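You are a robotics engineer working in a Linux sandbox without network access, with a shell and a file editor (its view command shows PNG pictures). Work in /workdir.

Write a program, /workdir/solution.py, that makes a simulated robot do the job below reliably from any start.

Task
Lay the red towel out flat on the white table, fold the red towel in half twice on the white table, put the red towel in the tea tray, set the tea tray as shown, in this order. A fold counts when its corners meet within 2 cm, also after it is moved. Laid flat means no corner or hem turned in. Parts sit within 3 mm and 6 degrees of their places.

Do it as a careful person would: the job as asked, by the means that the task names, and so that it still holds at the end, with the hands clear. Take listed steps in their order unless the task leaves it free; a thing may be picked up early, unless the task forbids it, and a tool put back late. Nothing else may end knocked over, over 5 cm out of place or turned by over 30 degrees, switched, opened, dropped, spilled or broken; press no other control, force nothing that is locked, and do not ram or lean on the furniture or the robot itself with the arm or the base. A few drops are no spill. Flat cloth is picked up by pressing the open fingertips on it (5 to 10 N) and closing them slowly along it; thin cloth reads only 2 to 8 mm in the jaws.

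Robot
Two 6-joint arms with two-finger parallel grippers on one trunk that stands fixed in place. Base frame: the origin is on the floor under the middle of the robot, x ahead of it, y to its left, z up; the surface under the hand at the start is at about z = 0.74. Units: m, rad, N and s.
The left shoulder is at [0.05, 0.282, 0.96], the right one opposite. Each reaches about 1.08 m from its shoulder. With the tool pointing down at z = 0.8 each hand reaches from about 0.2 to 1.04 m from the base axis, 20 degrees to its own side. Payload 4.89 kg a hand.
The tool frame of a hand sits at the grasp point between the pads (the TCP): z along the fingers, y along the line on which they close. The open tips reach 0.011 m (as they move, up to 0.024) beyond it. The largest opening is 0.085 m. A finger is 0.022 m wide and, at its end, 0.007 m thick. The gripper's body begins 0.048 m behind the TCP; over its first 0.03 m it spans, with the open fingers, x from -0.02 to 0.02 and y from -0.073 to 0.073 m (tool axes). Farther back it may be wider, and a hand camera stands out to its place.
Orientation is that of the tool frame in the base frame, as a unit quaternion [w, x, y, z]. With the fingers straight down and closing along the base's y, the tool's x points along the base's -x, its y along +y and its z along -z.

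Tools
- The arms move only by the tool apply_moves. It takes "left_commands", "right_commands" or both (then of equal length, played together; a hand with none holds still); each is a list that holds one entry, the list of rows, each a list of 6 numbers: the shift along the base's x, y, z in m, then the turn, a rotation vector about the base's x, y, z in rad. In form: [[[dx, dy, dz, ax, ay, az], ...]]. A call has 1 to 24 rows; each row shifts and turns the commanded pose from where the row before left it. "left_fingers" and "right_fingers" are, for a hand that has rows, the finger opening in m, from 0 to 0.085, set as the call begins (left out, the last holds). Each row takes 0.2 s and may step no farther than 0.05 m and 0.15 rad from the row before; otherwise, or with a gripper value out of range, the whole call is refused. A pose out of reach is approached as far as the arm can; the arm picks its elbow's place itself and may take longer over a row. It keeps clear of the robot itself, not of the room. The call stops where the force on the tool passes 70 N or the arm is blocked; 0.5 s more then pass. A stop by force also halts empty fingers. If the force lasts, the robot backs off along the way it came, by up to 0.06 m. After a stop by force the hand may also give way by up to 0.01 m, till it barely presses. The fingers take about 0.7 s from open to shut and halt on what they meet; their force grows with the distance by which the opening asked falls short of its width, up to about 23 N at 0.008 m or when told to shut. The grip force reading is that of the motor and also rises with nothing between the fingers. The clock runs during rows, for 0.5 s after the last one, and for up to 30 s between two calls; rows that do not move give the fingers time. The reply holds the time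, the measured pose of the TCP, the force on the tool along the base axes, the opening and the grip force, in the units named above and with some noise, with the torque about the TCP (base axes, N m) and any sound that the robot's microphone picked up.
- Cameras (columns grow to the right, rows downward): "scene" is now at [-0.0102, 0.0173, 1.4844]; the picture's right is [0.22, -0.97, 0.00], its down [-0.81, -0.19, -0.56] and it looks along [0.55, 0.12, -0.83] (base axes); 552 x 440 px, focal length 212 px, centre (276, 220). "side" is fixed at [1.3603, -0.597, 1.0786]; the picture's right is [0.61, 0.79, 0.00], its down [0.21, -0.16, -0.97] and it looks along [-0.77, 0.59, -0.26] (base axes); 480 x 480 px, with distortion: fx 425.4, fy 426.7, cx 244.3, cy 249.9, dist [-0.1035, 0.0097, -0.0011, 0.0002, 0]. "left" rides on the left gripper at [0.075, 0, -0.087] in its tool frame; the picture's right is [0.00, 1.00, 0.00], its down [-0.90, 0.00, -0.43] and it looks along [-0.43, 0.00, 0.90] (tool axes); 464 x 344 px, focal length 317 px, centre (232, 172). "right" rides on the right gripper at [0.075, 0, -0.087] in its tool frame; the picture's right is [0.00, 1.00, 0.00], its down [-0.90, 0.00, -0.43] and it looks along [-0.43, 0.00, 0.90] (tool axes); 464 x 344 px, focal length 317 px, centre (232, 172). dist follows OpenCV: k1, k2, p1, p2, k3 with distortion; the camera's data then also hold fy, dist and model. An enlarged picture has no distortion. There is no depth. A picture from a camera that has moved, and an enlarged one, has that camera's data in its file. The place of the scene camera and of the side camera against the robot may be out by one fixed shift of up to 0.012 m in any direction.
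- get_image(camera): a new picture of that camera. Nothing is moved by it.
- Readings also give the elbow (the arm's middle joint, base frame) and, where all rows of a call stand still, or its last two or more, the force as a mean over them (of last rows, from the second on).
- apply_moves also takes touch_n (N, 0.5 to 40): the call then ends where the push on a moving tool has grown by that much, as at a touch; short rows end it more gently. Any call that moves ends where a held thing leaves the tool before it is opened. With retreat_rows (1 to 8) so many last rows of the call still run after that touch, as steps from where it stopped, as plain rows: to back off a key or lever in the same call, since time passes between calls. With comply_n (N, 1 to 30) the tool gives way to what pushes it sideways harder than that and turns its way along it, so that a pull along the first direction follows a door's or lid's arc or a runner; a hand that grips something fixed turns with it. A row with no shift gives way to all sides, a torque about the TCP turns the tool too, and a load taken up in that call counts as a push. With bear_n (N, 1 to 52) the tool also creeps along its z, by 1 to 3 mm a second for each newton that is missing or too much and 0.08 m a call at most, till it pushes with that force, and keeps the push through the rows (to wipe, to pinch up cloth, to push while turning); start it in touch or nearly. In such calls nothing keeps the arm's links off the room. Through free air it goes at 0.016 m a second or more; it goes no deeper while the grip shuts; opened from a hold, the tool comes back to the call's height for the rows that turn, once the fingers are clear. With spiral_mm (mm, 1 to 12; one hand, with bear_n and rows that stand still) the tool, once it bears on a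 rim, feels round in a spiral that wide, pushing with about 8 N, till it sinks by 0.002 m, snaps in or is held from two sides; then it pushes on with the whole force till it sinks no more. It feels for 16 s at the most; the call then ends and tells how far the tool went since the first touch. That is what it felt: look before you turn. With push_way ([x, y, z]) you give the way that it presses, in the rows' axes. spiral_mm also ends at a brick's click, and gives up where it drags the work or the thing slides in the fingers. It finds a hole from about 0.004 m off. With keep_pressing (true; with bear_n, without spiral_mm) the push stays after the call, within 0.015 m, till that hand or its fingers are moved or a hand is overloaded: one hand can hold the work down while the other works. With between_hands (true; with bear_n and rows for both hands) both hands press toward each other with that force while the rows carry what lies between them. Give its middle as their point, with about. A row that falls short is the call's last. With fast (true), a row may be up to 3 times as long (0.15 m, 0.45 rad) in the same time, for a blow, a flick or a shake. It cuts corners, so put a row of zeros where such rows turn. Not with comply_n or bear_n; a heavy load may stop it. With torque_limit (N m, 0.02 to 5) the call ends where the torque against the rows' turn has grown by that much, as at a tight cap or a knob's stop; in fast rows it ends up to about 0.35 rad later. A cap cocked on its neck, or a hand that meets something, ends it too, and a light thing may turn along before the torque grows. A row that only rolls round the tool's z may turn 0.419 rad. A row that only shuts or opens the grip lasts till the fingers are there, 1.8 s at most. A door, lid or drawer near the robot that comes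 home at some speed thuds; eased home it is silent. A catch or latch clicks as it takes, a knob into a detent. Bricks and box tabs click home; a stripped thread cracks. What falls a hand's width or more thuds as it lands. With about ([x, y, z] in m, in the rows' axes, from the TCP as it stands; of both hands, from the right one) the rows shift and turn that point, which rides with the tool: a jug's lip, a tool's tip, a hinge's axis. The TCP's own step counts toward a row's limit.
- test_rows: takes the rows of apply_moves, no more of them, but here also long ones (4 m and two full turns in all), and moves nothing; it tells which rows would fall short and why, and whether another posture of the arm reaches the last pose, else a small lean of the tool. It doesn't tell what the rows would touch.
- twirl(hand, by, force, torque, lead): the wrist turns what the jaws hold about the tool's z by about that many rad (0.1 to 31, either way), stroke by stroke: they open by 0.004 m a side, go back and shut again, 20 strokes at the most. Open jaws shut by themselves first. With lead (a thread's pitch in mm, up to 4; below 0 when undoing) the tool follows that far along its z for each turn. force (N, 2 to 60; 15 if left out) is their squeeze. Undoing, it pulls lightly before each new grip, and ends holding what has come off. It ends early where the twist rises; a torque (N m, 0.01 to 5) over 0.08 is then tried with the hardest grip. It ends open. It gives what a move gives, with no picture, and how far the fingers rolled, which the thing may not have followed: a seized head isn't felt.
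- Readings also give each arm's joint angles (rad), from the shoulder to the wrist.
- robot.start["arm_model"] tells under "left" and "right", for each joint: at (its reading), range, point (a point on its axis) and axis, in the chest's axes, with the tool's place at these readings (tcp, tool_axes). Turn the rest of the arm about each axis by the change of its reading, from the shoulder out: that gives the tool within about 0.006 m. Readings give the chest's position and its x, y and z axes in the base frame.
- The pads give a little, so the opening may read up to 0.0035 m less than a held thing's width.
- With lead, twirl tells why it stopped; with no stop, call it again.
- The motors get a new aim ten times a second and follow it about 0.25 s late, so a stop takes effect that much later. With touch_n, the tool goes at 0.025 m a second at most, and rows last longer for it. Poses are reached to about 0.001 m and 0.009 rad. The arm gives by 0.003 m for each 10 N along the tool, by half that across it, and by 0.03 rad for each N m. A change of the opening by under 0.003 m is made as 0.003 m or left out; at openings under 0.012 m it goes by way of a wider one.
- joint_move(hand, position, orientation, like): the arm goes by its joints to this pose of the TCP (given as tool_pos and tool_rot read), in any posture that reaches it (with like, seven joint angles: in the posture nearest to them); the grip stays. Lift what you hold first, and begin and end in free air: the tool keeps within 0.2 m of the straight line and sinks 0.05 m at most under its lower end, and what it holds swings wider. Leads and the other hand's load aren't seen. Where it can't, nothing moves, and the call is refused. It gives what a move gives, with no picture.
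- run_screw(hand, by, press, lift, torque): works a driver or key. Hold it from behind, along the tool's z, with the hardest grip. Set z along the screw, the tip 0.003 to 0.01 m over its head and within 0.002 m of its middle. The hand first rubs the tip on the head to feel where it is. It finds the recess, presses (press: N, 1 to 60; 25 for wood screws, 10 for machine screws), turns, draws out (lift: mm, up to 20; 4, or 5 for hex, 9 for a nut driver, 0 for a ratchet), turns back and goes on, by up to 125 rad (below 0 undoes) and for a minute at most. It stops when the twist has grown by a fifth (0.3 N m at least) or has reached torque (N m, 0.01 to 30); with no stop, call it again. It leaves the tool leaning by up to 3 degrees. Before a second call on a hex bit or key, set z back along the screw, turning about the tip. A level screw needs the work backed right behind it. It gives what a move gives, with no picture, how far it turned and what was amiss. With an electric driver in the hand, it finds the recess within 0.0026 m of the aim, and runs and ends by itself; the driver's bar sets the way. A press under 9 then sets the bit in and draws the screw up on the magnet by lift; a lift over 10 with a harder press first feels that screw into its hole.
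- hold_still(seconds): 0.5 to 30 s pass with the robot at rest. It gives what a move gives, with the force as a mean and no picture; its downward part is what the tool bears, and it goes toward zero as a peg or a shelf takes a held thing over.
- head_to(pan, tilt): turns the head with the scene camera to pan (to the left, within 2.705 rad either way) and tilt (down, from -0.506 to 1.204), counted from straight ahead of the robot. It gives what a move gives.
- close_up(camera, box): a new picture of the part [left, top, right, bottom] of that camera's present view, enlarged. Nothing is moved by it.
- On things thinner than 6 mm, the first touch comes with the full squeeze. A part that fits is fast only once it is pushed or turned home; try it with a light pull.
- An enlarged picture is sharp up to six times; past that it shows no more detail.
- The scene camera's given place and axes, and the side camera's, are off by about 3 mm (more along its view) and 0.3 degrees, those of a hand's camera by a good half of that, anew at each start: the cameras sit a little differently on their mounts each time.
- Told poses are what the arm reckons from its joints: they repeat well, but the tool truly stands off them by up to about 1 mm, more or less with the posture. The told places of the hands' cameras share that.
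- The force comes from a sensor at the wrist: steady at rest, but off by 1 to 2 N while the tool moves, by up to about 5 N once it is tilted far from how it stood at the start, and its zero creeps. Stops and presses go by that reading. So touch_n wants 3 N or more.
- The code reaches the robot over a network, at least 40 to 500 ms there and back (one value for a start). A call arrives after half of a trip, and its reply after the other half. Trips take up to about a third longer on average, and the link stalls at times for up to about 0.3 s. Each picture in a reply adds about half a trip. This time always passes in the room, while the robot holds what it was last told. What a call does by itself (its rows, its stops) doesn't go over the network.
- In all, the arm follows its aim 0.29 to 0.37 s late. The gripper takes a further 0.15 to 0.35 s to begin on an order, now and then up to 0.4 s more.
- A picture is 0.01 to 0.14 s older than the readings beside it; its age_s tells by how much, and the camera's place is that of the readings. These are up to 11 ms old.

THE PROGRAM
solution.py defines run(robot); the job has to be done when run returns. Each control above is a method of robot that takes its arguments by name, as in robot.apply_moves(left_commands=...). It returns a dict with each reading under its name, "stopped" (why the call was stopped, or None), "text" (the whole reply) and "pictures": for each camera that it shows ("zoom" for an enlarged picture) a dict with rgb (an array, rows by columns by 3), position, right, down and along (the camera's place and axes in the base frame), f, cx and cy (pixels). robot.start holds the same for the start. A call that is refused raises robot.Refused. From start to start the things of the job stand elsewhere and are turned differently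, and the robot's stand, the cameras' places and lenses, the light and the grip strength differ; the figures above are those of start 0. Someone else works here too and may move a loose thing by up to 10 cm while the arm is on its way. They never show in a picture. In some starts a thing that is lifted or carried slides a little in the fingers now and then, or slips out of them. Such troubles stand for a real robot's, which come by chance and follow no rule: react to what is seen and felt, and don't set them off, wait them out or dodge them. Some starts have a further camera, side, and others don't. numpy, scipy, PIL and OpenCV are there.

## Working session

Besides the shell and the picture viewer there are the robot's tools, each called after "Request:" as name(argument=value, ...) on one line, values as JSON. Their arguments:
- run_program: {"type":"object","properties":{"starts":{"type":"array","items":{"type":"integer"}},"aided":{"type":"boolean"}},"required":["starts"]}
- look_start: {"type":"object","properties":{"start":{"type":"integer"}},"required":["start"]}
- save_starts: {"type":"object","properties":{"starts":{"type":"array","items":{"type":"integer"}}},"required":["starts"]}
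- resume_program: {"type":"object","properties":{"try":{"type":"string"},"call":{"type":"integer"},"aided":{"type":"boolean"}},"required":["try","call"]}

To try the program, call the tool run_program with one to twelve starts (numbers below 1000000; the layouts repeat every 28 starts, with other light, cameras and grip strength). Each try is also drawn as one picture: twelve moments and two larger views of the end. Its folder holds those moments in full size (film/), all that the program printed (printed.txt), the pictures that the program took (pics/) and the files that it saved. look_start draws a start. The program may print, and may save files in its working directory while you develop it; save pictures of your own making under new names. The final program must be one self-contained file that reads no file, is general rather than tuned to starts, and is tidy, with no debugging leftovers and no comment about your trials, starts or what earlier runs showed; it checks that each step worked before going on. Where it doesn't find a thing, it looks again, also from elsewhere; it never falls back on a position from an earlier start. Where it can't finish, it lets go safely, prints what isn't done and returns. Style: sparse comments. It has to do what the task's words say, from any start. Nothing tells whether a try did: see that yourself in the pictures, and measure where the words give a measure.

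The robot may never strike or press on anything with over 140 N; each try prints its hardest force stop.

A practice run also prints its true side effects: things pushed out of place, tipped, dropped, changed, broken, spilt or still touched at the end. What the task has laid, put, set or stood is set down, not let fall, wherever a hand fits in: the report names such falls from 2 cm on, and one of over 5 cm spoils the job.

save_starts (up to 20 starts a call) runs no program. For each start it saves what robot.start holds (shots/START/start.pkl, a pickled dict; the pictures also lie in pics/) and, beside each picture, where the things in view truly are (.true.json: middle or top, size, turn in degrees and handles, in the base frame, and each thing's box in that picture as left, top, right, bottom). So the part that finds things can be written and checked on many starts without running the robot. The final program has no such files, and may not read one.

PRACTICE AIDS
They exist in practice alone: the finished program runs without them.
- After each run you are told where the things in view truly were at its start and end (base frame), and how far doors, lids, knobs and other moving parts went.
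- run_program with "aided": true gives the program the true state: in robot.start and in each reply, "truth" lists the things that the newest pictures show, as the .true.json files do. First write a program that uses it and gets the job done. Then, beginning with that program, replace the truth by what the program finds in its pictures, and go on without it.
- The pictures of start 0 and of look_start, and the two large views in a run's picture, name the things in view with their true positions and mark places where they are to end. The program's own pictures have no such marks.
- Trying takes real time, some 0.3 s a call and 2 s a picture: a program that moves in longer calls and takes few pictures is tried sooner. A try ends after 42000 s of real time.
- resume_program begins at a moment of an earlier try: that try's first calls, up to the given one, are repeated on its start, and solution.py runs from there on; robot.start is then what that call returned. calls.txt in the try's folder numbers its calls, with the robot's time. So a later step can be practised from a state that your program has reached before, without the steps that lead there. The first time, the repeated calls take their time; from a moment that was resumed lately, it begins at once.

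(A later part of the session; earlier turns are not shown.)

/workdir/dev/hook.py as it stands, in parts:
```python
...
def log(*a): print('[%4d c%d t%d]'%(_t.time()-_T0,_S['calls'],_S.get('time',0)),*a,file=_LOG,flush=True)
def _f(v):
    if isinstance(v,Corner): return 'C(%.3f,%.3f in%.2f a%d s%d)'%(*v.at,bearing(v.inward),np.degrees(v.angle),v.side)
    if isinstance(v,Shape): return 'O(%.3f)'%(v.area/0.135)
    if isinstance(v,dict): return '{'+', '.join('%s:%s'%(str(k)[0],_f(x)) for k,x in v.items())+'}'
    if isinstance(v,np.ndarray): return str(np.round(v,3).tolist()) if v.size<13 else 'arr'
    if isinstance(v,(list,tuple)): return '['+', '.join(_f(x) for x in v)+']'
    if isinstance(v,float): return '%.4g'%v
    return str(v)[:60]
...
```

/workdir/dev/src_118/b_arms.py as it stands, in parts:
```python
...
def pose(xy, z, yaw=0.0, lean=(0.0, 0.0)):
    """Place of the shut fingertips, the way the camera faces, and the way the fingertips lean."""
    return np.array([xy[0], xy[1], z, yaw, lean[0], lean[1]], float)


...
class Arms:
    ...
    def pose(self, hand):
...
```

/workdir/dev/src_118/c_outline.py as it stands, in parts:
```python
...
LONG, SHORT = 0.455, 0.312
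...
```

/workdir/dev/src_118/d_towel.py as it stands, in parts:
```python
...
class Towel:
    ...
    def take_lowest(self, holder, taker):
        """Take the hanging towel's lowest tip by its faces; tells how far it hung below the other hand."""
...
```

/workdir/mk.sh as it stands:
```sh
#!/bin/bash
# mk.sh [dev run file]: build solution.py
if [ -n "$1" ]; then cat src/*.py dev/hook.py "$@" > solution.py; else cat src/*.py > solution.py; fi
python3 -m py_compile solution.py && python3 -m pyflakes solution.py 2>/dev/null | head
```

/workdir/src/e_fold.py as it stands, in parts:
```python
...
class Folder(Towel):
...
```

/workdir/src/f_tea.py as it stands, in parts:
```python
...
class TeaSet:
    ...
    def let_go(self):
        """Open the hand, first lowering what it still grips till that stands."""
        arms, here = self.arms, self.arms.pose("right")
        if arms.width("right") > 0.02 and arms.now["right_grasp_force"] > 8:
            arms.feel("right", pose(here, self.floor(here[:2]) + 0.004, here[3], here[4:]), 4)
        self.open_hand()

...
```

Request:
run_program(starts=[250,251,252,253,254,255,256,257,258,259])

```text
start 250: the program ran to its end; ended at 649 s after 301 calls; force stops 0; side effects: none; picture: runs/119_start250/film.png
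truly, at the start (base frame, m): red towel middle [0.93, -0.049, 0.768], its own corners [[0.955, -0.044, 0.741], [1.036, -0.049, 0.741], [0.87, -0.022, 0.755], [0.772, -0.105, 0.743]], 17% lying open; white table top [0.87, 0.085, 0.74], turned 0.0 degrees; tea tray top [0.395, -0.138, 0.744], turned 0.0 degrees; glass holder middle [0.288, 0.114, 0.755], turned -3.0 degrees; gold-rimmed tea glass middle [0.283, 0.198, 0.78], turned -164.0 degrees; glass holder middle [0.366, 0.104, 0.755], turned 1.0 degrees; gold-rimmed tea glass middle [0.368, 0.187, 0.78], turned 48.0 degrees; glass holder middle [0.435, 0.098, 0.755], turned 2.0 degrees; gold-rimmed tea glass middle [0.441, 0.179, 0.78], turned 3.0 degrees; sugar shaker middle [0.526, 0.164, 0.772], turned 147.0 degrees; tea tray leaflet middle [0.44, 0.344, 0.873], turned 0.0 degrees; upholstery button middle [0.52, 0.5, 0.806], turned 90.0 degrees; fixings tray middle [0.66, 0.57, 0.82], turned 90.0 degrees; hex nut middle [0.684, 0.58, 0.809], turned 92.0 degrees; hex nut middle [0.641, 0.582, 0.809], turned 92.0 degrees; upholstery button middle [0.52, 0.545, 0.806], turned 90.0 degrees
truly, at the end (base frame, m): red towel middle [0.398, -0.13, 0.748], its own corners [[0.298, -0.048, 0.746], [0.3, -0.048, 0.745], [0.292, -0.05, 0.749], [0.293, -0.049, 0.747]], 26% lying open; white table top [0.87, 0.085, 0.74], turned 0.0 degrees; tea tray top [0.395, -0.138, 0.744], turned 0.0 degrees; glass holder middle [0.421, 0.006, 0.759], turned -56.0 degrees; gold-rimmed tea glass middle [0.422, 0.006, 0.789], turned -175.0 degrees; glass holder middle [0.291, 0.006, 0.759], turned -40.0 degrees; gold-rimmed tea glass middle [0.29, 0.006, 0.789], turned 48.0 degrees; glass holder middle [0.356, 0.006, 0.759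], turned -44.0 degrees; gold-rimmed tea glass middle [0.355, 0.005, 0.789], turned 2.0 degrees; sugar shaker middle [0.494, 0.004, 0.776], turned 147.0 degrees; tea tray middle [0.395, -0.095, 0.752], turned 0.0 degrees; tea tray leaflet middle [0.44, 0.344, 0.873], turned 0.0 degrees
Done.

start 251: the program ran to its end; ended at 574 s after 309 calls; force stops 0; side effects: none; picture: runs/119_start251/film.png
truly, at the start (base frame, m): red towel middle [0.93, -0.049, 0.768], its own corners [[0.955, -0.044, 0.741], [1.036, -0.049, 0.741], [0.87, -0.022, 0.755], [0.772, -0.105, 0.743]], 17% lying open; white table top [0.87, 0.085, 0.74], turned 0.0 degrees; tea tray top [0.395, -0.138, 0.744], turned 0.0 degrees; glass holder middle [0.252, 0.1, 0.755], turned 113.0 degrees; gold-rimmed tea glass middle [0.28, 0.192, 0.78], turned 0.0 degrees; glass holder middle [0.356, 0.117, 0.755], turned 53.0 degrees; gold-rimmed tea glass middle [0.36, 0.192, 0.78], turned 0.0 degrees; glass holder middle [0.443, 0.101, 0.755], turned 6.0 degrees; gold-rimmed tea glass middle [0.44, 0.192, 0.78], turned 0.0 degrees; sugar shaker middle [0.529, 0.169, 0.772], turned -14.0 degrees; tea tray leaflet middle [0.438, 0.336, 0.873], turned -2.0 degrees; tea tray middle [0.395, -0.095, 0.752], turned 0.0 degrees; upholstery button middle [0.52, 0.545, 0.806], turned 90.0 degrees; fixings tray middle [0.66, 0.57, 0.82], turned 90.0 degrees; hex nut middle [0.641, 0.582, 0.809], turned 91.0 degrees; upholstery button middle [0.52, 0.59, 0.806], turned 90.0 degrees
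truly, at the end (base frame, m): red towel middle [0.403, -0.132, 0.75], its own corners [[0.293, -0.064, 0.746], [0.298, -0.067, 0.745], [0.295, -0.053, 0.748], [0.295, -0.053, 0.746]], 26% lying open; white table top [0.87, 0.085, 0.74], turned 0.0 degrees; tea tray top [0.395, -0.138, 0.744], turned 0.0 degrees; glass holder middle [0.29, 0.007, 0.759], turned 67.0 degrees; gold-rimmed tea glass middle [0.289, 0.007, 0.789], turned -12.0 degrees; glass holder middle [0.42, 0.005, 0.759], turned -21.0 degrees; gold-rimmed tea glass middle [0.356, 0.006, 0.789], turned 0.0 degrees; glass holder middle [0.355, 0.006, 0.759], turned -40.0 degrees; gold-rimmed tea glass middle [0.42, 0.005, 0.789], turned 0.0 degrees; sugar shaker middle [0.493, 0.004, 0.776], turned -14.0 degrees; tea tray middle [0.395, -0.095, 0.752], turned 0.0 degrees; tea tray leaflet middle [0.438, 0.336, 0.873], turned -2.0 degrees
Trying again: the glass holder has moved
Done.

start 252: the program ran to its end; ended at 690 s after 352 calls; force stops 0; side effects: none; picture: runs/119_start252/film.png
truly, at the start (base frame, m): red towel middle [0.93, -0.049, 0.768], its own corners [[0.955, -0.044, 0.741], [1.036, -0.049, 0.741], [0.87, -0.022, 0.755], [0.772, -0.105, 0.743]], 17% lying open; white table top [0.87, 0.085, 0.74], turned 0.0 degrees; tea tray top [0.395, -0.138, 0.744], turned 0.0 degrees; glass holder middle [0.287, 0.107, 0.755], turned 26.0 degrees; gold-rimmed tea glass middle [0.281, 0.184, 0.78], turned -85.0 degrees; glass holder middle [0.367, 0.111, 0.755], turned -7.0 degrees; gold-rimmed tea glass middle [0.378, 0.196, 0.78], turned -30.0 degrees; glass holder middle [0.515, 0.098, 0.755], turned 3.0 degrees; gold-rimmed tea glass middle [0.469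, 0.184, 0.78], turned 67.0 degrees; sugar shaker middle [0.591, 0.19, 0.772], turned -4.0 degrees; tea tray leaflet middle [0.44, 0.344, 0.873], turned 0.0 degrees; upholstery button middle [0.52, 0.5, 0.806], turned 90.0 degrees; hex nut middle [0.64, 0.543, 0.809], turned 90.0 degrees; hex nut middle [0.686, 0.545, 0.809], turned 92.0 degrees; fixings tray middle [0.66, 0.57, 0.82], turned 90.0 degrees; upholstery button middle [0.52, 0.545, 0.806], turned 90.0 degrees
truly, at the end (base frame, m): red towel middle [0.397, -0.136, 0.748], its own corners [[0.288, -0.065, 0.746], [0.294, -0.064, 0.745], [0.292, -0.055, 0.748], [0.291, -0.054, 0.746]], 26% lying open; white table top [0.87, 0.085, 0.74], turned 0.0 degrees; tea tray top [0.395, -0.138, 0.744], turned 0.0 degrees; glass holder middle [0.289, 0.006, 0.759], turned -32.0 degrees; gold-rimmed tea glass middle [0.29, 0.006, 0.789], turned -96.0 degrees; glass holder middle [0.355, 0.005, 0.759], turned -47.0 degrees; gold-rimmed tea glass middle [0.421, 0.005, 0.789], turned -31.0 degrees; glass holder middle [0.421, 0.006, 0.759], turned 14.0 degrees; gold-rimmed tea glass middle [0.355, 0.005, 0.789], turned 66.0 degrees; sugar shaker middle [0.493, 0.005, 0.776], turned -5.0 degrees; tea tray middle [0.395, -0.095, 0.752], turned 0.0 degrees; tea tray leaflet middle [0.44, 0.344, 0.873], turned 0.0 degrees
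truly, parts that move: button press lever turns from 0 (shut) to 80 (open) degrees: -0 at the start, -0 to -0 on the way, -0 at the end; button press ram slides from 0 (shut) to 42 (open) mm: 0 at the start, 0 to 0 on the way, 0 at the end
Done.

start 253: the program ran to its end; ended at 672 s after 348 calls; force stops 0; side effects: none; picture: runs/119_start253/film.png
truly, at the start (base frame, m): red towel middle [0.93, -0.049, 0.768], its own corners [[0.955, -0.044, 0.741], [1.036, -0.049, 0.741], [0.87, -0.022, 0.755], [0.772, -0.105, 0.743]], 17% lying open; white table top [0.87, 0.085, 0.74], turned 0.0 degrees; tea tray top [0.395, -0.138, 0.744], turned 0.0 degrees; glass holder middle [0.262, 0.101, 0.755], turned 26.0 degrees; gold-rimmed tea glass middle [0.239, 0.189, 0.78], turned -7.0 degrees; glass holder middle [0.365, 0.111, 0.755], turned 13.0 degrees; gold-rimmed tea glass middle [0.326, 0.189, 0.78], turned -16.0 degrees; glass holder middle [0.444, 0.099, 0.755], turned 1.0 degrees; gold-rimmed tea glass middle [0.447, 0.189, 0.78], turned 50.0 degrees; sugar shaker middle [0.519, 0.099, 0.772], turned -3.0 degrees; tea tray leaflet middle [0.44, 0.344, 0.873], turned 0.0 degrees; upholstery button middle [0.52, 0.5, 0.806], turned 90.0 degrees; hex nut middle [0.64, 0.543, 0.809], turned 90.0 degrees; fixings tray middle [0.66, 0.57, 0.82], turned 90.0 degrees; hex nut middle [0.641, 0.582, 0.809], turned 91.0 degrees; upholstery button middle [0.52, 0.545, 0.806], turned 90.0 degrees
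truly, at the end (base frame, m): red towel middle [0.4, -0.127, 0.748], its own corners [[0.297, -0.054, 0.747], [0.296, -0.053, 0.745], [0.291, -0.049, 0.75], [0.291, -0.046, 0.747]], 26% lying open; white table top [0.87, 0.085, 0.74], turned 0.0 degrees; tea tray top [0.395, -0.138, 0.744], turned 0.0 degrees; glass holder middle [0.29, 0.005, 0.759], turned -43.0 degrees; gold-rimmed tea glass middle [0.355, 0.005, 0.789], turned -18.0 degrees; glass holder middle [0.355, 0.006, 0.759], turned 29.0 degrees; gold-rimmed tea glass middle [0.29, 0.005, 0.789], turned -15.0 degrees; glass holder middle [0.419, 0.006, 0.759], turned -40.0 degrees; gold-rimmed tea glass middle [0.419, 0.006, 0.789], turned 57.0 degrees; sugar shaker middle [0.493, 0.005, 0.776], turned -43.0 degrees; tea tray middle [0.395, -0.095, 0.752], turned 0.0 degrees; tea tray leaflet middle [0.44, 0.344, 0.873], turned 0.0 degrees
truly, parts that move: button press lever turns from 0 (shut) to 80 (open) degrees: -0 at the start, -0 to -0 on the way, -0 at the end
Trying again: the tea glass is not where it was
Done.

start 254: the program ran to its end; ended at 700 s after 318 calls; force stops 0; side effects: none; picture: runs/119_start254/film.png
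truly, at the start (base frame, m): red towel middle [0.93, -0.099, 0.768], its own corners [[0.955, -0.094, 0.741], [1.036, -0.099, 0.741], [0.87, -0.072, 0.755], [0.772, -0.155, 0.743]], 17% lying open; white table top [0.87, 0.035, 0.74], turned 0.0 degrees; tea tray top [0.395, -0.188, 0.744], turned 0.0 degrees; glass holder middle [0.251, 0.057, 0.755], turned -169.0 degrees; gold-rimmed tea glass middle [0.256, 0.137, 0.78], turned 135.0 degrees; glass holder middle [0.344, 0.059, 0.755], turned -13.0 degrees; gold-rimmed tea glass middle [0.34, 0.137, 0.78], turned -141.0 degrees; glass holder middle [0.415, 0.14, 0.755], turned -179.0 degrees; gold-rimmed tea glass middle [0.523, 0.148, 0.78], turned -92.0 degrees; sugar shaker middle [0.516, 0.071, 0.772], turned 171.0 degrees; tea tray leaflet middle [0.439, 0.298, 0.873], turned -1.0 degrees; tea tray middle [0.395, -0.145, 0.752], turned 0.0 degrees; upholstery button middle [0.52, 0.45, 0.806], turned 90.0 degrees; button press lever middle [0.375, 0.532, 1.125], turned to -0.0 degrees (shut 0.0, open 80.0); upholstery button middle [0.52, 0.495, 0.806], turned 90.0 degrees; fixings tray middle [0.66, 0.52, 0.82], turned 90.0 degrees
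truly, at the end (base frame, m): red towel middle [0.4, -0.187, 0.749], its own corners [[0.295, -0.107, 0.746], [0.295, -0.117, 0.745], [0.292, -0.107, 0.749], [0.292, -0.108, 0.747]], 26% lying open; white table top [0.87, 0.035, 0.74], turned 0.0 degrees; tea tray top [0.393, -0.189, 0.744], turned -1.0 degrees; glass holder middle [0.29, -0.043, 0.759], turned 133.0 degrees; gold-rimmed tea glass middle [0.289, -0.043, 0.789], turned 123.0 degrees; glass holder middle [0.356, -0.045, 0.759], turned -73.0 degrees; gold-rimmed tea glass middle [0.357, -0.045, 0.789], turned -141.0 degrees; glass holder middle [0.421, -0.046, 0.759], turned -180.0 degrees; gold-rimmed tea glass middle [0.421, -0.046, 0.789], turned -132.0 degrees; sugar shaker middle [0.494, -0.048, 0.776], turned 170.0 degrees; tea tray middle [0.393, -0.146, 0.752], turned -1.0 degrees; tea tray leaflet middle [0.439, 0.298, 0.873], turned -1.0 degrees
truly, parts that move: button press lever turns from 0 (shut) to 80 (open) degrees: -0 at the start, -0 to -0 on the way, -0 at the end; button press ram slides from 0 (shut) to 42 (open) mm: 0 at the start, 0 to 0 on the way, 0 at the end
Done.

start 255: the program ran to its end; ended at 1440 s after 652 calls; force stops 0; side effects: none; picture: runs/119_start255/film.png
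truly, at the start (base frame, m): red towel middle [0.93, -0.049, 0.768], its own corners [[0.955, -0.044, 0.741], [1.036, -0.049, 0.741], [0.87, -0.022, 0.755], [0.772, -0.105, 0.743]], 17% lying open; white table top [0.87, 0.085, 0.74], turned 0.0 degrees; tea tray top [0.395, -0.138, 0.744], turned 0.0 degrees; glass holder middle [0.258, 0.108, 0.755], turned 6.0 degrees; gold-rimmed tea glass middle [0.267, 0.186, 0.78], turned 19.0 degrees; glass holder middle [0.345, 0.126, 0.755], turned -89.0 degrees; gold-rimmed tea glass middle [0.366, 0.192, 0.78], turned 1.0 degrees; glass holder middle [0.462, 0.113, 0.755], turned -5.0 degrees; gold-rimmed tea glass middle [0.496, 0.181, 0.78], turned -5.0 degrees; sugar shaker middle [0.633, 0.188, 0.772], turned 1.0 degrees; tea tray leaflet middle [0.435, 0.338, 0.873], turned -1.0 degrees; upholstery button middle [0.52, 0.5, 0.806], turned 90.0 degrees; hex nut middle [0.64, 0.543, 0.809], turned 90.0 degrees; hex nut middle [0.686, 0.545, 0.809], turned 92.0 degrees; button press lever middle [0.375, 0.582, 1.125], turned to -0.0 degrees (shut 0.0, open 80.0); fixings tray middle [0.66, 0.57, 0.82], turned 90.0 degrees
truly, at the end (base frame, m): red towel middle [0.399, -0.135, 0.748], its own corners [[0.29, -0.062, 0.746], [0.294, -0.063, 0.745], [0.291, -0.056, 0.753], [0.29, -0.058, 0.752]], 27% lying open; white table top [0.87, 0.085, 0.74], turned 0.0 degrees; tea tray top [0.395, -0.138, 0.744], turned 0.0 degrees; glass holder middle [0.291, 0.007, 0.759], turned -53.0 degrees; gold-rimmed tea glass middle [0.291, 0.006, 0.789], turned 7.0 degrees; glass holder middle [0.355, 0.007, 0.759], turned -180.0 degrees; gold-rimmed tea glass middle [0.355, 0.006, 0.789], turned 0.0 degrees; glass holder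 middle [0.421, 0.005, 0.759], turned -34.0 degrees; gold-rimmed tea glass middle [0.421, 0.005, 0.789], turned -4.0 degrees; sugar shaker middle [0.492, 0.005, 0.776], turned 1.0 degrees; tea tray middle [0.395, -0.095, 0.752], turned 0.0 degrees; tea tray leaflet middle [0.435, 0.338, 0.873], turned -1.0 degrees
truly, parts that move: button press lever turns from 0 (shut) to 80 (open) degrees: -0 at the start, -0 to -0 on the way, -0 at the end; button press ram slides from 0 (shut) to 42 (open) mm: 0 at the start, 0 to 0 on the way, 0 at the end
Starting over, as this failed: fold it once
Starting over, as this failed: fold it once
Done.

start 256: the program ran to its end; ended at 779 s after 379 calls; force stops 0; side effects: none; picture: runs/119_start256/film.png
truly, at the start (base frame, m): red towel middle [0.93, -0.049, 0.768], its own corners [[0.955, -0.044, 0.741], [1.036, -0.049, 0.741], [0.87, -0.022, 0.755], [0.772, -0.105, 0.743]], 17% lying open; white table top [0.87, 0.085, 0.74], turned 0.0 degrees; tea tray top [0.395, -0.138, 0.744], turned 0.0 degrees; glass holder middle [0.259, 0.127, 0.755], turned 7.0 degrees; gold-rimmed tea glass middle [0.287, 0.202, 0.78], turned -10.0 degrees; glass holder middle [0.34, 0.102, 0.755], turned -13.0 degrees; gold-rimmed tea glass middle [0.358, 0.189, 0.78], turned 3.0 degrees; glass holder middle [0.424, 0.106, 0.755], turned -176.0 degrees; gold-rimmed tea glass middle [0.435, 0.177, 0.78], turned -6.0 degrees; sugar shaker middle [0.518, 0.16, 0.772], turned -59.0 degrees; tea tray leaflet middle [0.44, 0.344, 0.873], turned 0.0 degrees; upholstery button middle [0.52, 0.5, 0.806], turned 90.0 degrees; hex nut middle [0.642, 0.51, 0.809], turned 89.0 degrees; button press lever middle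 [0.375, 0.582, 1.125], turned to -0.0 degrees (shut 0.0, open 80.0); hex nut middle [0.686, 0.508, 0.809], turned 93.0 degrees; hex nut middle [0.64, 0.543, 0.809], turned 90.0 degrees
truly, at the end (base frame, m): red towel middle [0.405, -0.135, 0.748], its own corners [[0.293, -0.065, 0.748], [0.294, -0.065, 0.747], [0.302, -0.056, 0.747], [0.302, -0.057, 0.745]], 27% lying open; white table top [0.87, 0.085, 0.74], turned 0.0 degrees; tea tray top [0.395, -0.138, 0.744], turned 0.0 degrees; glass holder middle [0.421, 0.005, 0.759], turned -22.0 degrees; gold-rimmed tea glass middle [0.421, 0.005, 0.789], turned -23.0 degrees; glass holder middle [0.289, 0.006, 0.759], turned -48.0 degrees; gold-rimmed tea glass middle [0.289, 0.007, 0.789], turned 2.0 degrees; glass holder middle [0.356, 0.006, 0.759], turned 111.0 degrees; gold-rimmed tea glass middle [0.355, 0.005, 0.789], turned -6.0 degrees; sugar shaker middle [0.492, 0.005, 0.776], turned -58.0 degrees; tea tray middle [0.395, -0.095, 0.752], turned 0.0 degrees; tea tray leaflet middle [0.44, 0.344, 0.873], turned 0.0 degrees
truly, parts that move: button press lever turns from 0 (shut) to 80 (open) degrees: -0 at the start, -0 to -0 on the way, -0 at the end; button press ram slides from 0 (shut) to 42 (open) mm: 0 at the start, 0 to 0 on the way, 0 at the end
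Done.

start 257: the program ran to its end; ended at 807 s after 355 calls; force stops 0; side effects: none; picture: runs/119_start257/film.png
truly, at the start (base frame, m): red towel middle [0.93, -0.049, 0.768], its own corners [[0.955, -0.044, 0.741], [1.036, -0.049, 0.741], [0.87, -0.022, 0.755], [0.772, -0.105, 0.743]], 17% lying open; white table top [0.87, 0.085, 0.74], turned 0.0 degrees; tea tray top [0.395, -0.138, 0.744], turned 0.0 degrees; glass holder middle [0.27, 0.093, 0.755], turned 5.0 degrees; gold-rimmed tea glass middle [0.27, 0.175, 0.78], turned 3.0 degrees; glass holder middle [0.34, 0.094, 0.755], turned -6.0 degrees; gold-rimmed tea glass middle [0.337, 0.177, 0.78], turned 0.0 degrees; glass holder middle [0.439, 0.102, 0.755], turned 10.0 degrees; gold-rimmed tea glass middle [0.432, 0.18, 0.78], turned -2.0 degrees; sugar shaker middle [0.519, 0.156, 0.772], turned -8.0 degrees; tea tray leaflet middle [0.432, 0.341, 0.873], turned -1.0 degrees; hex nut middle [0.642, 0.51, 0.809], turned 89.0 degrees; hex nut middle [0.686, 0.508, 0.809], turned 93.0 degrees; upholstery button middle [0.52, 0.5, 0.806], turned 90.0 degrees; hex nut middle [0.64, 0.543, 0.809], turned 90.0 degrees; hex nut middle [0.686, 0.545, 0.809], turned 92.0 degrees
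truly, at the end (base frame, m): red towel middle [0.398, -0.133, 0.748], its own corners [[0.291, -0.061, 0.745], [0.283, -0.072, 0.75], [0.286, -0.06, 0.751], [0.301, -0.048, 0.752]], 27% lying open; white table top [0.87, 0.085, 0.74], turned 0.0 degrees; tea tray top [0.395, -0.138, 0.744], turned 0.0 degrees; glass holder middle [0.29, 0.005, 0.759], turned -42.0 degrees; gold-rimmed tea glass middle [0.289, 0.006, 0.789], turned -14.0 degrees; glass holder middle [0.355, 0.005, 0.759], turned -81.0 degrees; gold-rimmed tea glass middle [0.355, 0.005, 0.789], turned 0.0 degrees; glass holder middle [0.421, 0.005, 0.759], turned -47.0 degrees; gold-rimmed tea glass middle [0.422, 0.005, 0.789], turned -3.0 degrees; sugar shaker middle [0.493, 0.005, 0.776], turned -8.0 degrees; tea tray middle [0.395, -0.095, 0.752], turned 0.0 degrees; tea tray leaflet middle [0.432, 0.341, 0.873], turned -1.0 degrees
truly, parts that move: button press lever turns from 0 (shut) to 80 (open) degrees: -0 at the start, -0 to -0 on the way, -0 at the end; button press ram slides from 0 (shut) to 42 (open) mm: 0 at the start, 0 to 0 on the way, 0 at the end
Trying again: the tea glass is not where it was
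Done.

start 258: the program ran to its end; ended at 770 s after 375 calls; force stops 0; side effects: none; picture: runs/119_start258/film.png
truly, at the start (base frame, m): red towel middle [0.93, -0.099, 0.768], its own corners [[0.955, -0.094, 0.741], [1.036, -0.099, 0.741], [0.87, -0.072, 0.755], [0.772, -0.155, 0.743]], 17% lying open; white table top [0.87, 0.035, 0.74], turned 0.0 degrees; tea tray top [0.395, -0.188, 0.744], turned 0.0 degrees; glass holder middle [0.245, 0.059, 0.755], turned -5.0 degrees; gold-rimmed tea glass middle [0.253, 0.128, 0.78], turned -179.0 degrees; glass holder middle [0.334, 0.047, 0.755], turned -3.0 degrees; gold-rimmed tea glass middle [0.345, 0.126, 0.78], turned 7.0 degrees; glass holder middle [0.539, 0.046, 0.755], turned 118.0 degrees; gold-rimmed tea glass middle [0.43, 0.078, 0.78], turned 7.0 degrees; sugar shaker middle [0.542, 0.131, 0.772], turned 49.0 degrees; tea tray leaflet middle [0.44, 0.298, 0.873], turned -1.0 degrees; upholstery button middle [0.52, 0.45, 0.806], turned 90.0 degrees; tea tray middle [0.395, -0.145, 0.752], turned 0.0 degrees; button press ram middle [0.36, 0.5, 0.896], slid to 0.0 (shut 0.0, open 0.042); button press lever middle [0.375, 0.532, 1.125], turned to -0.0 degrees (shut 0.0, open 80.0); upholstery button middle [0.52, 0.495, 0.806], turned 90.0 degrees
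truly, at the end (base frame, m): red towel middle [0.397, -0.19, 0.749], its own corners [[0.285, -0.117, 0.746], [0.291, -0.125, 0.745], [0.287, -0.114, 0.752], [0.302, -0.13, 0.749]], 25% lying open; white table top [0.87, 0.035, 0.74], turned 0.0 degrees; tea tray top [0.395, -0.188, 0.744], turned 0.0 degrees; glass holder middle [0.355, -0.044, 0.759], turned -62.0 degrees; gold-rimmed tea glass middle [0.42, -0.045, 0.789], turned 170.0 degrees; glass holder middle [0.29, -0.045, 0.759], turned -48.0 degrees; gold-rimmed tea glass middle [0.355, -0.044, 0.789], turned 7.0 degrees; glass holder middle [0.421, -0.045, 0.759], turned 73.0 degrees; gold-rimmed tea glass middle [0.29, -0.045, 0.789], turned -55.0 degrees; sugar shaker middle [0.493, -0.045, 0.776], turned 49.0 degrees; tea tray middle [0.395, -0.145, 0.752], turned 0.0 degrees; tea tray leaflet middle [0.44, 0.298, 0.873], turned -1.0 degrees
truly, parts that move: button press ram slides from 0 (shut) to 42 (open) mm: 0 at the start, 0 to 0 on the way, 0 at the end; button press lever turns from 0 (shut) to 80 (open) degrees: -0 at the start, -0 to -0 on the way, -0 at the end
Trying again: the tea glass is not where it was
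Done.

start 259: the program ran to its end; ended at 170 s after 119 calls; force stops 0; side effects: none; picture: runs/119_start259/film.png
truly, at the start (base frame, m): red towel middle [0.93, -0.049, 0.768], its own corners [[0.955, -0.044, 0.741], [1.036, -0.049, 0.741], [0.87, -0.022, 0.755], [0.772, -0.105, 0.743]], 17% lying open; white table top [0.87, 0.085, 0.74], turned 0.0 degrees; tea tray top [0.395, -0.138, 0.744], turned 0.0 degrees; glass holder middle [0.27, 0.108, 0.755], turned -5.0 degrees; gold-rimmed tea glass middle [0.291, 0.201, 0.78], turned 174.0 degrees; glass holder middle [0.357, 0.097, 0.755], turned -4.0 degrees; gold-rimmed tea glass middle [0.365, 0.189, 0.78], turned -7.0 degrees; glass holder middle [0.575, 0.187, 0.755], turned -59.0 degrees; gold-rimmed tea glass middle [0.446, 0.154, 0.78], turned 138.0 degrees; sugar shaker middle [0.541, 0.106, 0.772], turned 3.0 degrees; tea tray leaflet middle [0.44, 0.344, 0.873], turned 0.0 degrees; upholstery button middle [0.52, 0.5, 0.806], turned 90.0 degrees; fixings tray middle [0.66, 0.57, 0.82], turned 90.0 degrees; tea tray middle [0.395, -0.095, 0.752], turned 0.0 degrees; hex nut middle [0.641, 0.582, 0.809], turned 91.0 degrees; upholstery button middle [0.52, 0.545, 0.806], turned 90.0 degrees
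truly, at the end (base frame, m): red towel middle [0.754, 0.015, 0.755], its own corners [[0.93, 0.089, 0.741], [0.718, -0.042, 0.761], [0.713, -0.067, 0.745], [0.718, -0.013, 0.744]], 22% lying open; white table top [0.87, 0.085, 0.74], turned 0.0 degrees; tea tray top [0.395, -0.138, 0.744], turned 0.0 degrees; glass holder middle [0.27, 0.108, 0.755], turned -5.0 degrees; gold-rimmed tea glass middle [0.291, 0.201, 0.78], turned 174.0 degrees; glass holder middle [0.357, 0.097, 0.755], turned -4.0 degrees; gold-rimmed tea glass middle [0.365, 0.189, 0.78], turned -7.0 degrees; glass holder middle [0.575, 0.187, 0.755], turned -59.0 degrees; gold-rimmed tea glass middle [0.446, 0.154, 0.78], turned 138.0 degrees; sugar shaker middle [0.541, 0.106, 0.772], turned 3.0 degrees
Trying again: the right hand fell short
Trying again: the left hand fell short
Trying again: the left hand fell short
Trying again: the left hand fell short
Trying again: the left hand fell short
Trying again: the left hand fell short
Trying again: the left hand fell short
Trying again: the left hand fell short
Trying again: the left hand fell short
Trying again: the left hand fell short
Trying again: the left hand fell short
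Trying again: the left hand fell short
Trying again: the left hand fell short
Trying again: the left hand fell short
Trying again: the left hand fell short
Trying again: the left hand fell short
Trying again: the left hand fell short
Trying again: the left hand fell short
Trying again: the left hand fell short
Trying again: the left hand fell short
Trying again: the left hand fell short
Trying again: the left hand fell short
Trying again: the left hand fell short
Trying again: the left hand fell short
Trying again: the left hand fell short
Trying again: the left hand fell short
Trying again: the left hand fell short
Trying again: the left hand fell short
Trying again: the left hand fell short
Trying again: the left hand fell short
Trying again: the left hand fell short
Trying again: the left hand fell short
Trying again: the left hand fell short
Trying again: the left hand fell short
Trying again: the left hand fell short
Trying again: the left hand fell short
Trying again: the left hand fell short
Trying again: the left hand fell short
Trying again: the left hand fell short
Trying again: the left hand fell short
Stopped: the towel does not lie flat
Not done: lay the towel flat, fold it once, fold it again, put it in the tray, set the tray
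```

```bash
cd /workdir && ls runs/119_start259 runs/119_start259/pics | head -60; sed -n 1,50p runs/119_start259/calls.txt | cut -c1-260
```

```text
runs/119_start259:
calls.txt
film
film.png
pics
printed.txt
solution.py

runs/119_start259/pics:
000_left.json
000_left.png
000_right.json
000_right.png
000_scene.json
000_scene.png
000_side.json
000_side.png
002_right.json
002_right.png
004_right.json
004_right.png
007_right.json
007_right.png
017_left.json
017_left.png
020_left.json
020_left.png
022_left.json
022_left.png
033_right.json
033_right.png
036_right.json
036_right.png
038_right.json
038_right.png
045_right.json
045_right.png
047_right.json
047_right.png
1 2.3 s apply_moves
2 2.4 s get_image
3 4.2 s apply_moves
4 4.3 s get_image
5 7.5 s apply_moves
6 7.5 s get_image
7 9.9 s apply_moves
8 11.5 s apply_moves
9 17.8 s apply_moves
10 18.9 s apply_moves
11 21.6 s apply_moves
12 27.2 s apply_moves
13 30.5 s apply_moves
14 30.5 s get_image
15 32.5 s apply_moves
16 32.6 s get_image
17 34.6 s apply_moves
18 34.6 s get_image
19 38.4 s apply_moves
20 41.1 s apply_moves
21 45.6 s apply_moves
22 48.1 s apply_moves
23 49.9 s apply_moves
24 51.0 s apply_moves
25 55.7 s apply_moves
26 55.8 s get_image
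27 57.8 s apply_moves
28 57.8 s get_image
29 59.8 s apply_moves
30 59.9 s get_image
31 63.6 s apply_moves
32 66.6 s apply_moves
33 68.7 s apply_moves
34 71.2 s apply_moves
35 71.3 s get_image
36 73.3 s apply_moves
37 73.3 s get_image
38 74.7 s apply_moves
39 77.7 s apply_moves
40 78.6 s apply_moves
41 80.0 s apply_moves
42 80.9 s apply_moves
43 82.3 s apply_moves
44 83.2 s apply_moves
45 84.5 s apply_moves
46 85.5 s apply_moves
47 86.8 s apply_moves
48 87.8 s apply_moves
49 89.2 s apply_moves
50 90.1 s apply_moves
```

View /workdir/runs/119_start259/film.png

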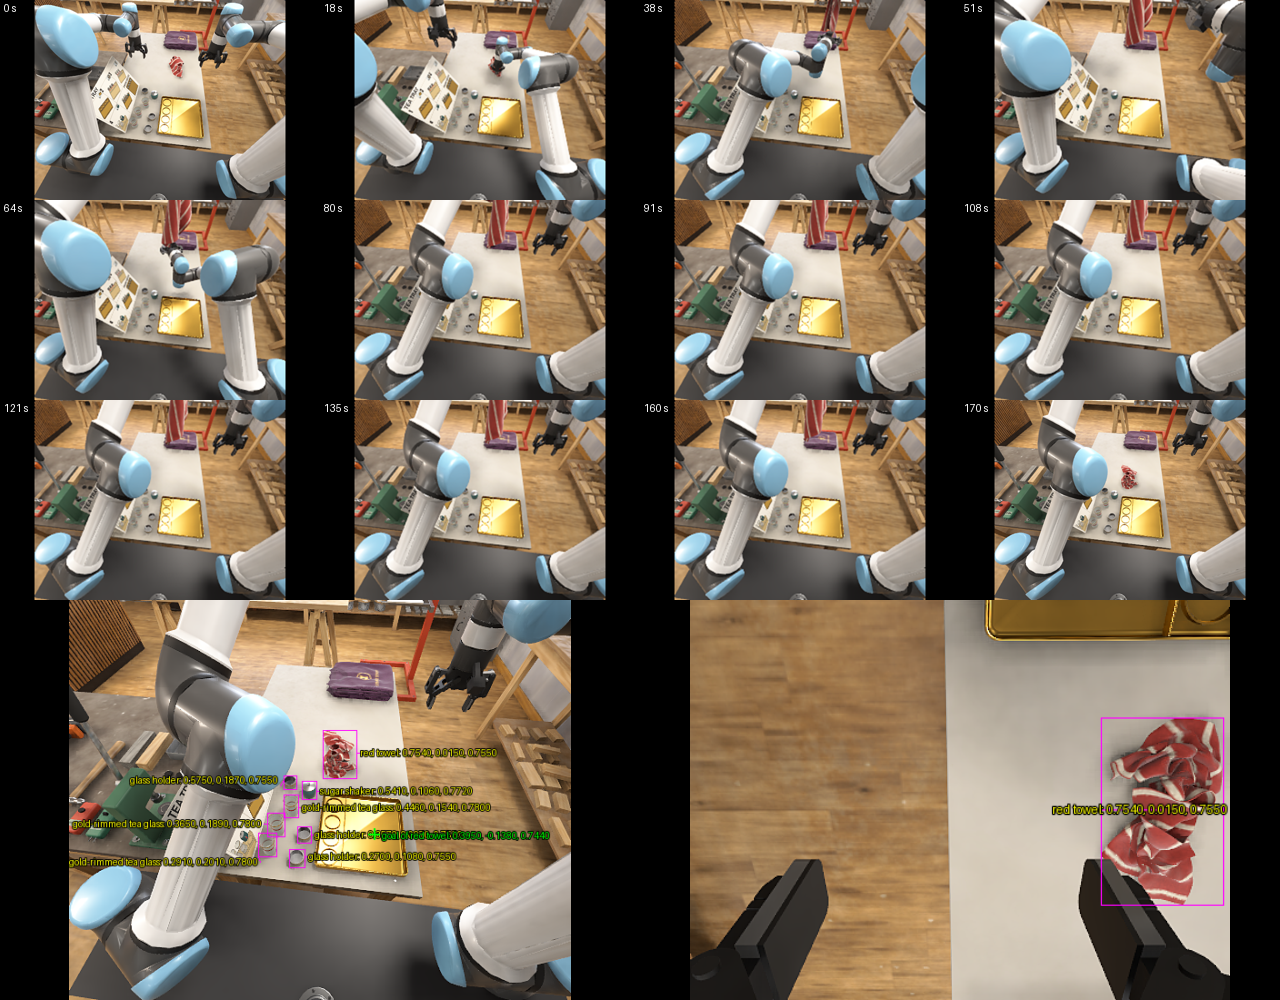

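```bash
cd /workdir && cat dev/x.py; cat > dev/r22.py <<'E'
_c00=Arms.call
def _cc(self,tool,**a):
    r=_c00(self,tool,**a)
    if tool=='apply_moves' and ('reach' in r['text'] or 'short' in r['text'] or r['stopped']): log('TEXT',r['text'][:900].replace('\n',' | '))
    return r
Arms.call=_cc
def run(robot):
    arms=Arms(robot); t=Folder(arms); t.edge=-0.281; t.mid=t.edge+LONG/2+0.022
    log('L',_f(arms.pose('left')),'R',_f(arms.pose('right')))
    try: t.take_lowest('left','right')
    except Trouble as e: log('!',e)
    log('L',_f(arms.pose('left')),'R',_f(arms.pose('right')),arms.now['right_joint angles'],arms.now['left_joint angles'])
    try: t.let_go()
    except Trouble as e: log('!',e)
    log('L',_f(arms.pose('left')),'R',_f(arms.pose('right')))
E
./mk.sh dev/r22.py
```

```text
def run(robot):
    arms=Arms(robot); tea=TeaSet(arms,-0.281); tea.angle=0.0; tea.done=JOBS[:4]; tea.bias=np.array([0.0034,0.0015])
    try: tea.set_tray(); print('Done')
    except Trouble as e: print('Trouble',e)
```

Request:
resume_program(try="119_start259", call=24, aided=true)

```text
start 259: the program ran to its end; ended at 71 s after 10 calls; force stops 0; side effects: tt towel is still touched; picture: runs/120_start259/film.png
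truly, at the start (base frame, m): red towel middle [0.93, -0.049, 0.768], its own corners [[0.955, -0.044, 0.741], [1.036, -0.049, 0.741], [0.87, -0.022, 0.755], [0.772, -0.105, 0.743]], 17% lying open; white table top [0.87, 0.085, 0.74], turned 0.0 degrees; tea tray top [0.395, -0.138, 0.744], turned 0.0 degrees; glass holder middle [0.27, 0.108, 0.755], turned -5.0 degrees; gold-rimmed tea glass middle [0.291, 0.201, 0.78], turned 174.0 degrees; glass holder middle [0.357, 0.097, 0.755], turned -4.0 degrees; gold-rimmed tea glass middle [0.365, 0.189, 0.78], turned -7.0 degrees; glass holder middle [0.575, 0.187, 0.755], turned -59.0 degrees; gold-rimmed tea glass middle [0.446, 0.154, 0.78], turned 138.0 degrees; sugar shaker middle [0.541, 0.106, 0.772], turned 3.0 degrees; tea tray leaflet middle [0.44, 0.344, 0.873], turned 0.0 degrees; upholstery button middle [0.52, 0.5, 0.806], turned 90.0 degrees; fixings tray middle [0.66, 0.57, 0.82], turned 90.0 degrees; tea tray middle [0.395, -0.095, 0.752], turned 0.0 degrees; hex nut middle [0.641, 0.582, 0.809], turned 91.0 degrees; upholstery button middle [0.52, 0.545, 0.806], turned 90.0 degrees
truly, at the end (base frame, m): red towel middle [0.874, -0.015, 1.075], its own corners [[0.913, 0.042, 1.002], [0.892, 0.0, 1.197], [0.848, -0.069, 1.087], [0.91, -0.018, 0.978]], 12% lying open; white table top [0.87, 0.085, 0.74], turned 0.0 degrees; tea tray top [0.395, -0.138, 0.744], turned 0.0 degrees; glass holder middle [0.27, 0.108, 0.755], turned -5.0 degrees; gold-rimmed tea glass middle [0.291, 0.201, 0.78], turned 174.0 degrees; glass holder middle [0.357, 0.097, 0.755], turned -4.0 degrees; gold-rimmed tea glass middle [0.365, 0.189, 0.78], turned -7.0 degrees; glass holder middle [0.575, 0.187, 0.755],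 turned -59.0 degrees; gold-rimmed tea glass middle [0.446, 0.154, 0.78], turned 138.0 degrees; sugar shaker middle [0.541, 0.106, 0.772], turned 3.0 degrees
```

```bash
cd /workdir && cat runs/120_start259/log.txt | cut -c1-1100; cat om.sh; cat dev/cl4.sh
```

```text
[ 172 c0 t0] L [0.8, 0.004, 1.53, -2.795, 1.341, -0.411] R [0.6, -0.206, 1.31, 2.8, 1.337, 0.411]
[ 222 c7 t61] TIP d off [-15, 25, -514] err [2, -1, 5] z [-255, 28, -406, -519]
[ 257 c9 t68] < take_lowest 0.5144 w 0.0017 0.0017 
[ 257 c9 t68] L [0.801, 0.009, 1.531, -2.8, 1.338, -0.409] R [0.803, 0.039, 1.022, 0.297, 1.34, 0.411] [0.443, 0.834, 0.0, 1.524, 3.756, 1.712, 0.024] [0.372, 0.476, 0.0, 0.73, 2.602, 1.646, -2.491]
[ 257 c9 t68] > let_go
[ 281 c10 t71] TEXT time: 71.4 | left_tool_pos: [0.8773, -0.0095, 1.1731] | left_tool_rot: [0.05, 0.898, 0.152, 0.41] | left_contact_force: [1.3, 0.0, 2.1] | left_moment: [-0.07, 0.29, 0.02] | left_grip_width: 0.0017 | left_grasp_force: 30.5 | left_joint angles: [0.429, 0.777, 0.0, 0.799, 2.368, 1.923, -2.525] | left_elbow: [0.328, 0.2899, 1.2631] | left hand out of reach, approached as far as the arm can: row 13 (row 13: the arm would meet the other arm; short by 0.013 m and 0.017 rad) | right_tool_pos: [0.8773, -0.021, 1.0172] | right_tool_rot: [0.339, -0.137, 0.929, 0.061] | right_contact_force: [0.2, 0.1, 1.2] | right_moment: [-0.09, 0.14, -0.01] | right_grip_width: 0.0017 | right_grasp_force: 31.3 | right_joint angles: [0.302, 0.77, 0.0, 1.134, 2.609, 1.557, 0.014] | right_elbow: [0.3401, -0.325, 1.265] | right hand out of reach, approached as far as the arm can: row 13 (row 13: the arm would meet the other arm; short by 0.011 m and 0.07
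[ 281 c10 t71] ! the left hand fell short
[ 281 c10 t71] L [0.895, -0.009, 1.157, -2.806, 0.851, 0.039] R [0.892, -0.016, 0.999, 0.293, 0.666, 0.224]
#!/bin/bash
# om.sh cols files... : montage of small outline drawings
python3 - "$@" <<'PY'
import sys,cv2,numpy as np,re
cols=int(sys.argv[1]); ims=[]
for f in sys.argv[2:]:
    im=cv2.imread(f)
    if im.shape[0]>260: s=250/im.shape[0]; im=cv2.resize(im,None,fx=s,fy=s,interpolation=cv2.INTER_AREA)
    b=np.zeros((250,336,3),np.uint8); im=im[:250,:336]; b[:im.shape[0],:im.shape[1]]=im
    cv2.putText(b,re.sub(r'runs/|pics/|start|\.png','',f),(3,244),0,0.45,(0,255,255),1); ims.append(b)
while len(ims)%cols: ims.append(np.zeros_like(ims[0]))
cv2.imwrite('v/m1.png',np.vstack([np.hstack(ims[i:i+cols]) for i in range(0,len(ims),cols)]))
PY
for e in -0.281 -0.331; do echo edge $e; python3 dev/cl3.py $e "
import itertools
offs=itertools.cycle([(-0.09,0.07,-0.555),(0.08,0.07,-0.555),(-0.09,-0.06,-0.555)])
G['lowest_tip']=lambda v,at: np.array([*at,HOIST])+next(offs)
t.holding=lambda h:None
ws=itertools.cycle([0,0,0.003])
t.arms.width=lambda h:next(ws)
t.arms.look=lambda h:None
t.arms.move({'left':PARKED,'right':pose((0.8,t.mid),1.14)})
t.take_lowest('right','left'); t.hand_over('right','left'); t.take_lowest('left','right'); t.lay_diagonal(-1)
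t.arms.travel({'left': pose((0.77, t.mid + 0.14), 1.07, -np.pi / 2, (0.1, 0.08))},0.9)
t.take_lowest('right','left');  t.lay_diagonal(1)
" 2>&1 | cut -c1-220; done
```

```bash
cd /workdir && cat dev/cl3.py; ls dev; cat runs/119_start259/pics/038_right.json
```

```text
import sys,inspect
sys.path.insert(0,'/workdir/dev')
import cl2
exec(open('/workdir/dev/mock.py').read().split("if __name__")[0])
EDGE=float(sys.argv[1])
class M(Mock):
    def __init__(s,*a): super().__init__(*a); s.q={h:None for h in s.p}; s.rep={}; s.W=cl2.world(EDGE)
    def sph(s,h,p,R):
        q,ok=cl2.K[h].ik(p,R,s.q[h]); s.q[h]=q; _,_,P,A=cl2.K[h].fk(q)
        out=unit(P[4]-P[5]); S=[]
        for t in np.linspace(0,1,8): S.append((P[3]+t*(P[4]-P[3]),0.05,'fore'))
        for t in np.linspace(-0.02,0.13,5): S.append((P[4]-t*out,0.052,'w1'))
        for t in np.linspace(-0.2,1,4): S.append((P[5]+t*(p-0.242*R[:,2]-P[5]),0.05,'w2'))
        for t in np.linspace(0.09,0.26,5): S.append((p-t*R[:,2],0.048,'w3'))
        S.append((p+R@[0.075,0,-0.087],0.03,'cam'))
        for y in(-0.05,0.05): S.append((p+R@[0,y,-0.05],0.028,'grip'))
        return S,ok
    def apply_moves(s,**a):
        fn=[f.function+':%d'%f.lineno for f in inspect.stack() if f.filename.endswith('solution.py') and f.function not in('call','_c','_c1','_cap','play','move','w','carry','travel','shift','grip','feel','<module>')]; fn=(fn+['top'])[0]
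        P={h:(s.p[h].copy(),s.R[h]) for h in s.p}; rep=s.rep.setdefault(fn,{})
        def note(k,d,*n):
            if d<rep.get(k,(80,))[0]/1000: rep[k]=(int(d*1000),*n)
        for i in range(max(len(a.get(h+'_commands',[[]])[0]) for h in P)):
            S={}
            for h in P:
                if h+'_commands' in a: r=a[h+'_commands'][0][i]; P[h]=(P[h][0]+r[:3],Rot.from_rotvec(r[3:])*P[h][1])
                S[h],ok=s.sph(h,P[h][0],P[h][1].as_matrix())
                if not ok: note('IK',0,h,s.q[h].round(1))
                for k,W in zip(('leaf','tea'),s.W): note(k,*min((np.linalg.norm(W-c,axis=1).min()-rad,h,n) for c,rad,n in S[h]))
                note('trunk',*min((np.hypot(*c[:2])-0.15-rad,h,n) for c,rad,n in S[h][4:]))
            note('arms',*min((np.linalg.norm(c-d)-r-q,n,m) for c,r,n in S['left'] for d,q,m in S['right']))
        return super().apply_moves(**a)
os.makedirs('/tmp/mock',exist_ok=True); os.chdir('/tmp/mock')
g=runpy.run_path('/workdir/solution.py'); globals().update(g); G=Towel.take_diagonal.__globals__
m=M(); t=Folder(Arms(m)); t.edge=EDGE; t.mid=t.edge+LONG/2+0.022
exec(sys.argv[2])
for k,v in m.rep.items():
    if v: print(k,v)
cl2.py
cl3.py
cl4.sh
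clear.py
crop.py
cs.py
dg.py
e1.py
e10.py
e11.py
e12.py
e13.py
e14.py
e2.py
e3.py
e4.py
e5.py
e6.py
e7.py
e8.py
e9.py
e_fold_old.txt
f1.py
fl.py
fl2.py
hem.py
hk.py
hook.py
kin.py
ld.py
lib0.py
lv.py
ly.py
mi.py
mock.py
off.py
olist.py
op.py
op2.py
ov.py
p.py
pm.py
r1.py
r10.py
r11.py
r12.py
r13.py
r14.py
r15.py
r16.py
r17.py
r18.py
r19.py
r2.py
r20.py
r21.py
r22.py
r3.py
r4.py
r5.py
r6.py
r7.py
r8.py
r9.py
reach.py
sh.py
shk.pkl
shk.py
shk2.pkl
shk2.py
shk3.py
sidecrop.py
sol_119.py
src_062
src_074
src_075
src_078
src_082
src_088
src_096
src_101
src_104
src_111
src_112
src_118
st.py
sub.py
sv.py
t.py
tea0.py
tea1.py
tea2.py
tea3.py
tea4.py
tea5.py
tea6.py
tip.py
tl.py
un.py
un2.py
wl.py
x.py
zc.py
{"position": [0.4352, 0.1168, 1.0991], "right": [0.0005, 1.0, -0.0044], "down": [-0.0793, 0.0044, 0.9969], "along": [0.9969, -0.0001, 0.0793], "f": 317.3, "cx": 232.0, "cy": 172.0, "age_s": 0.046}
```

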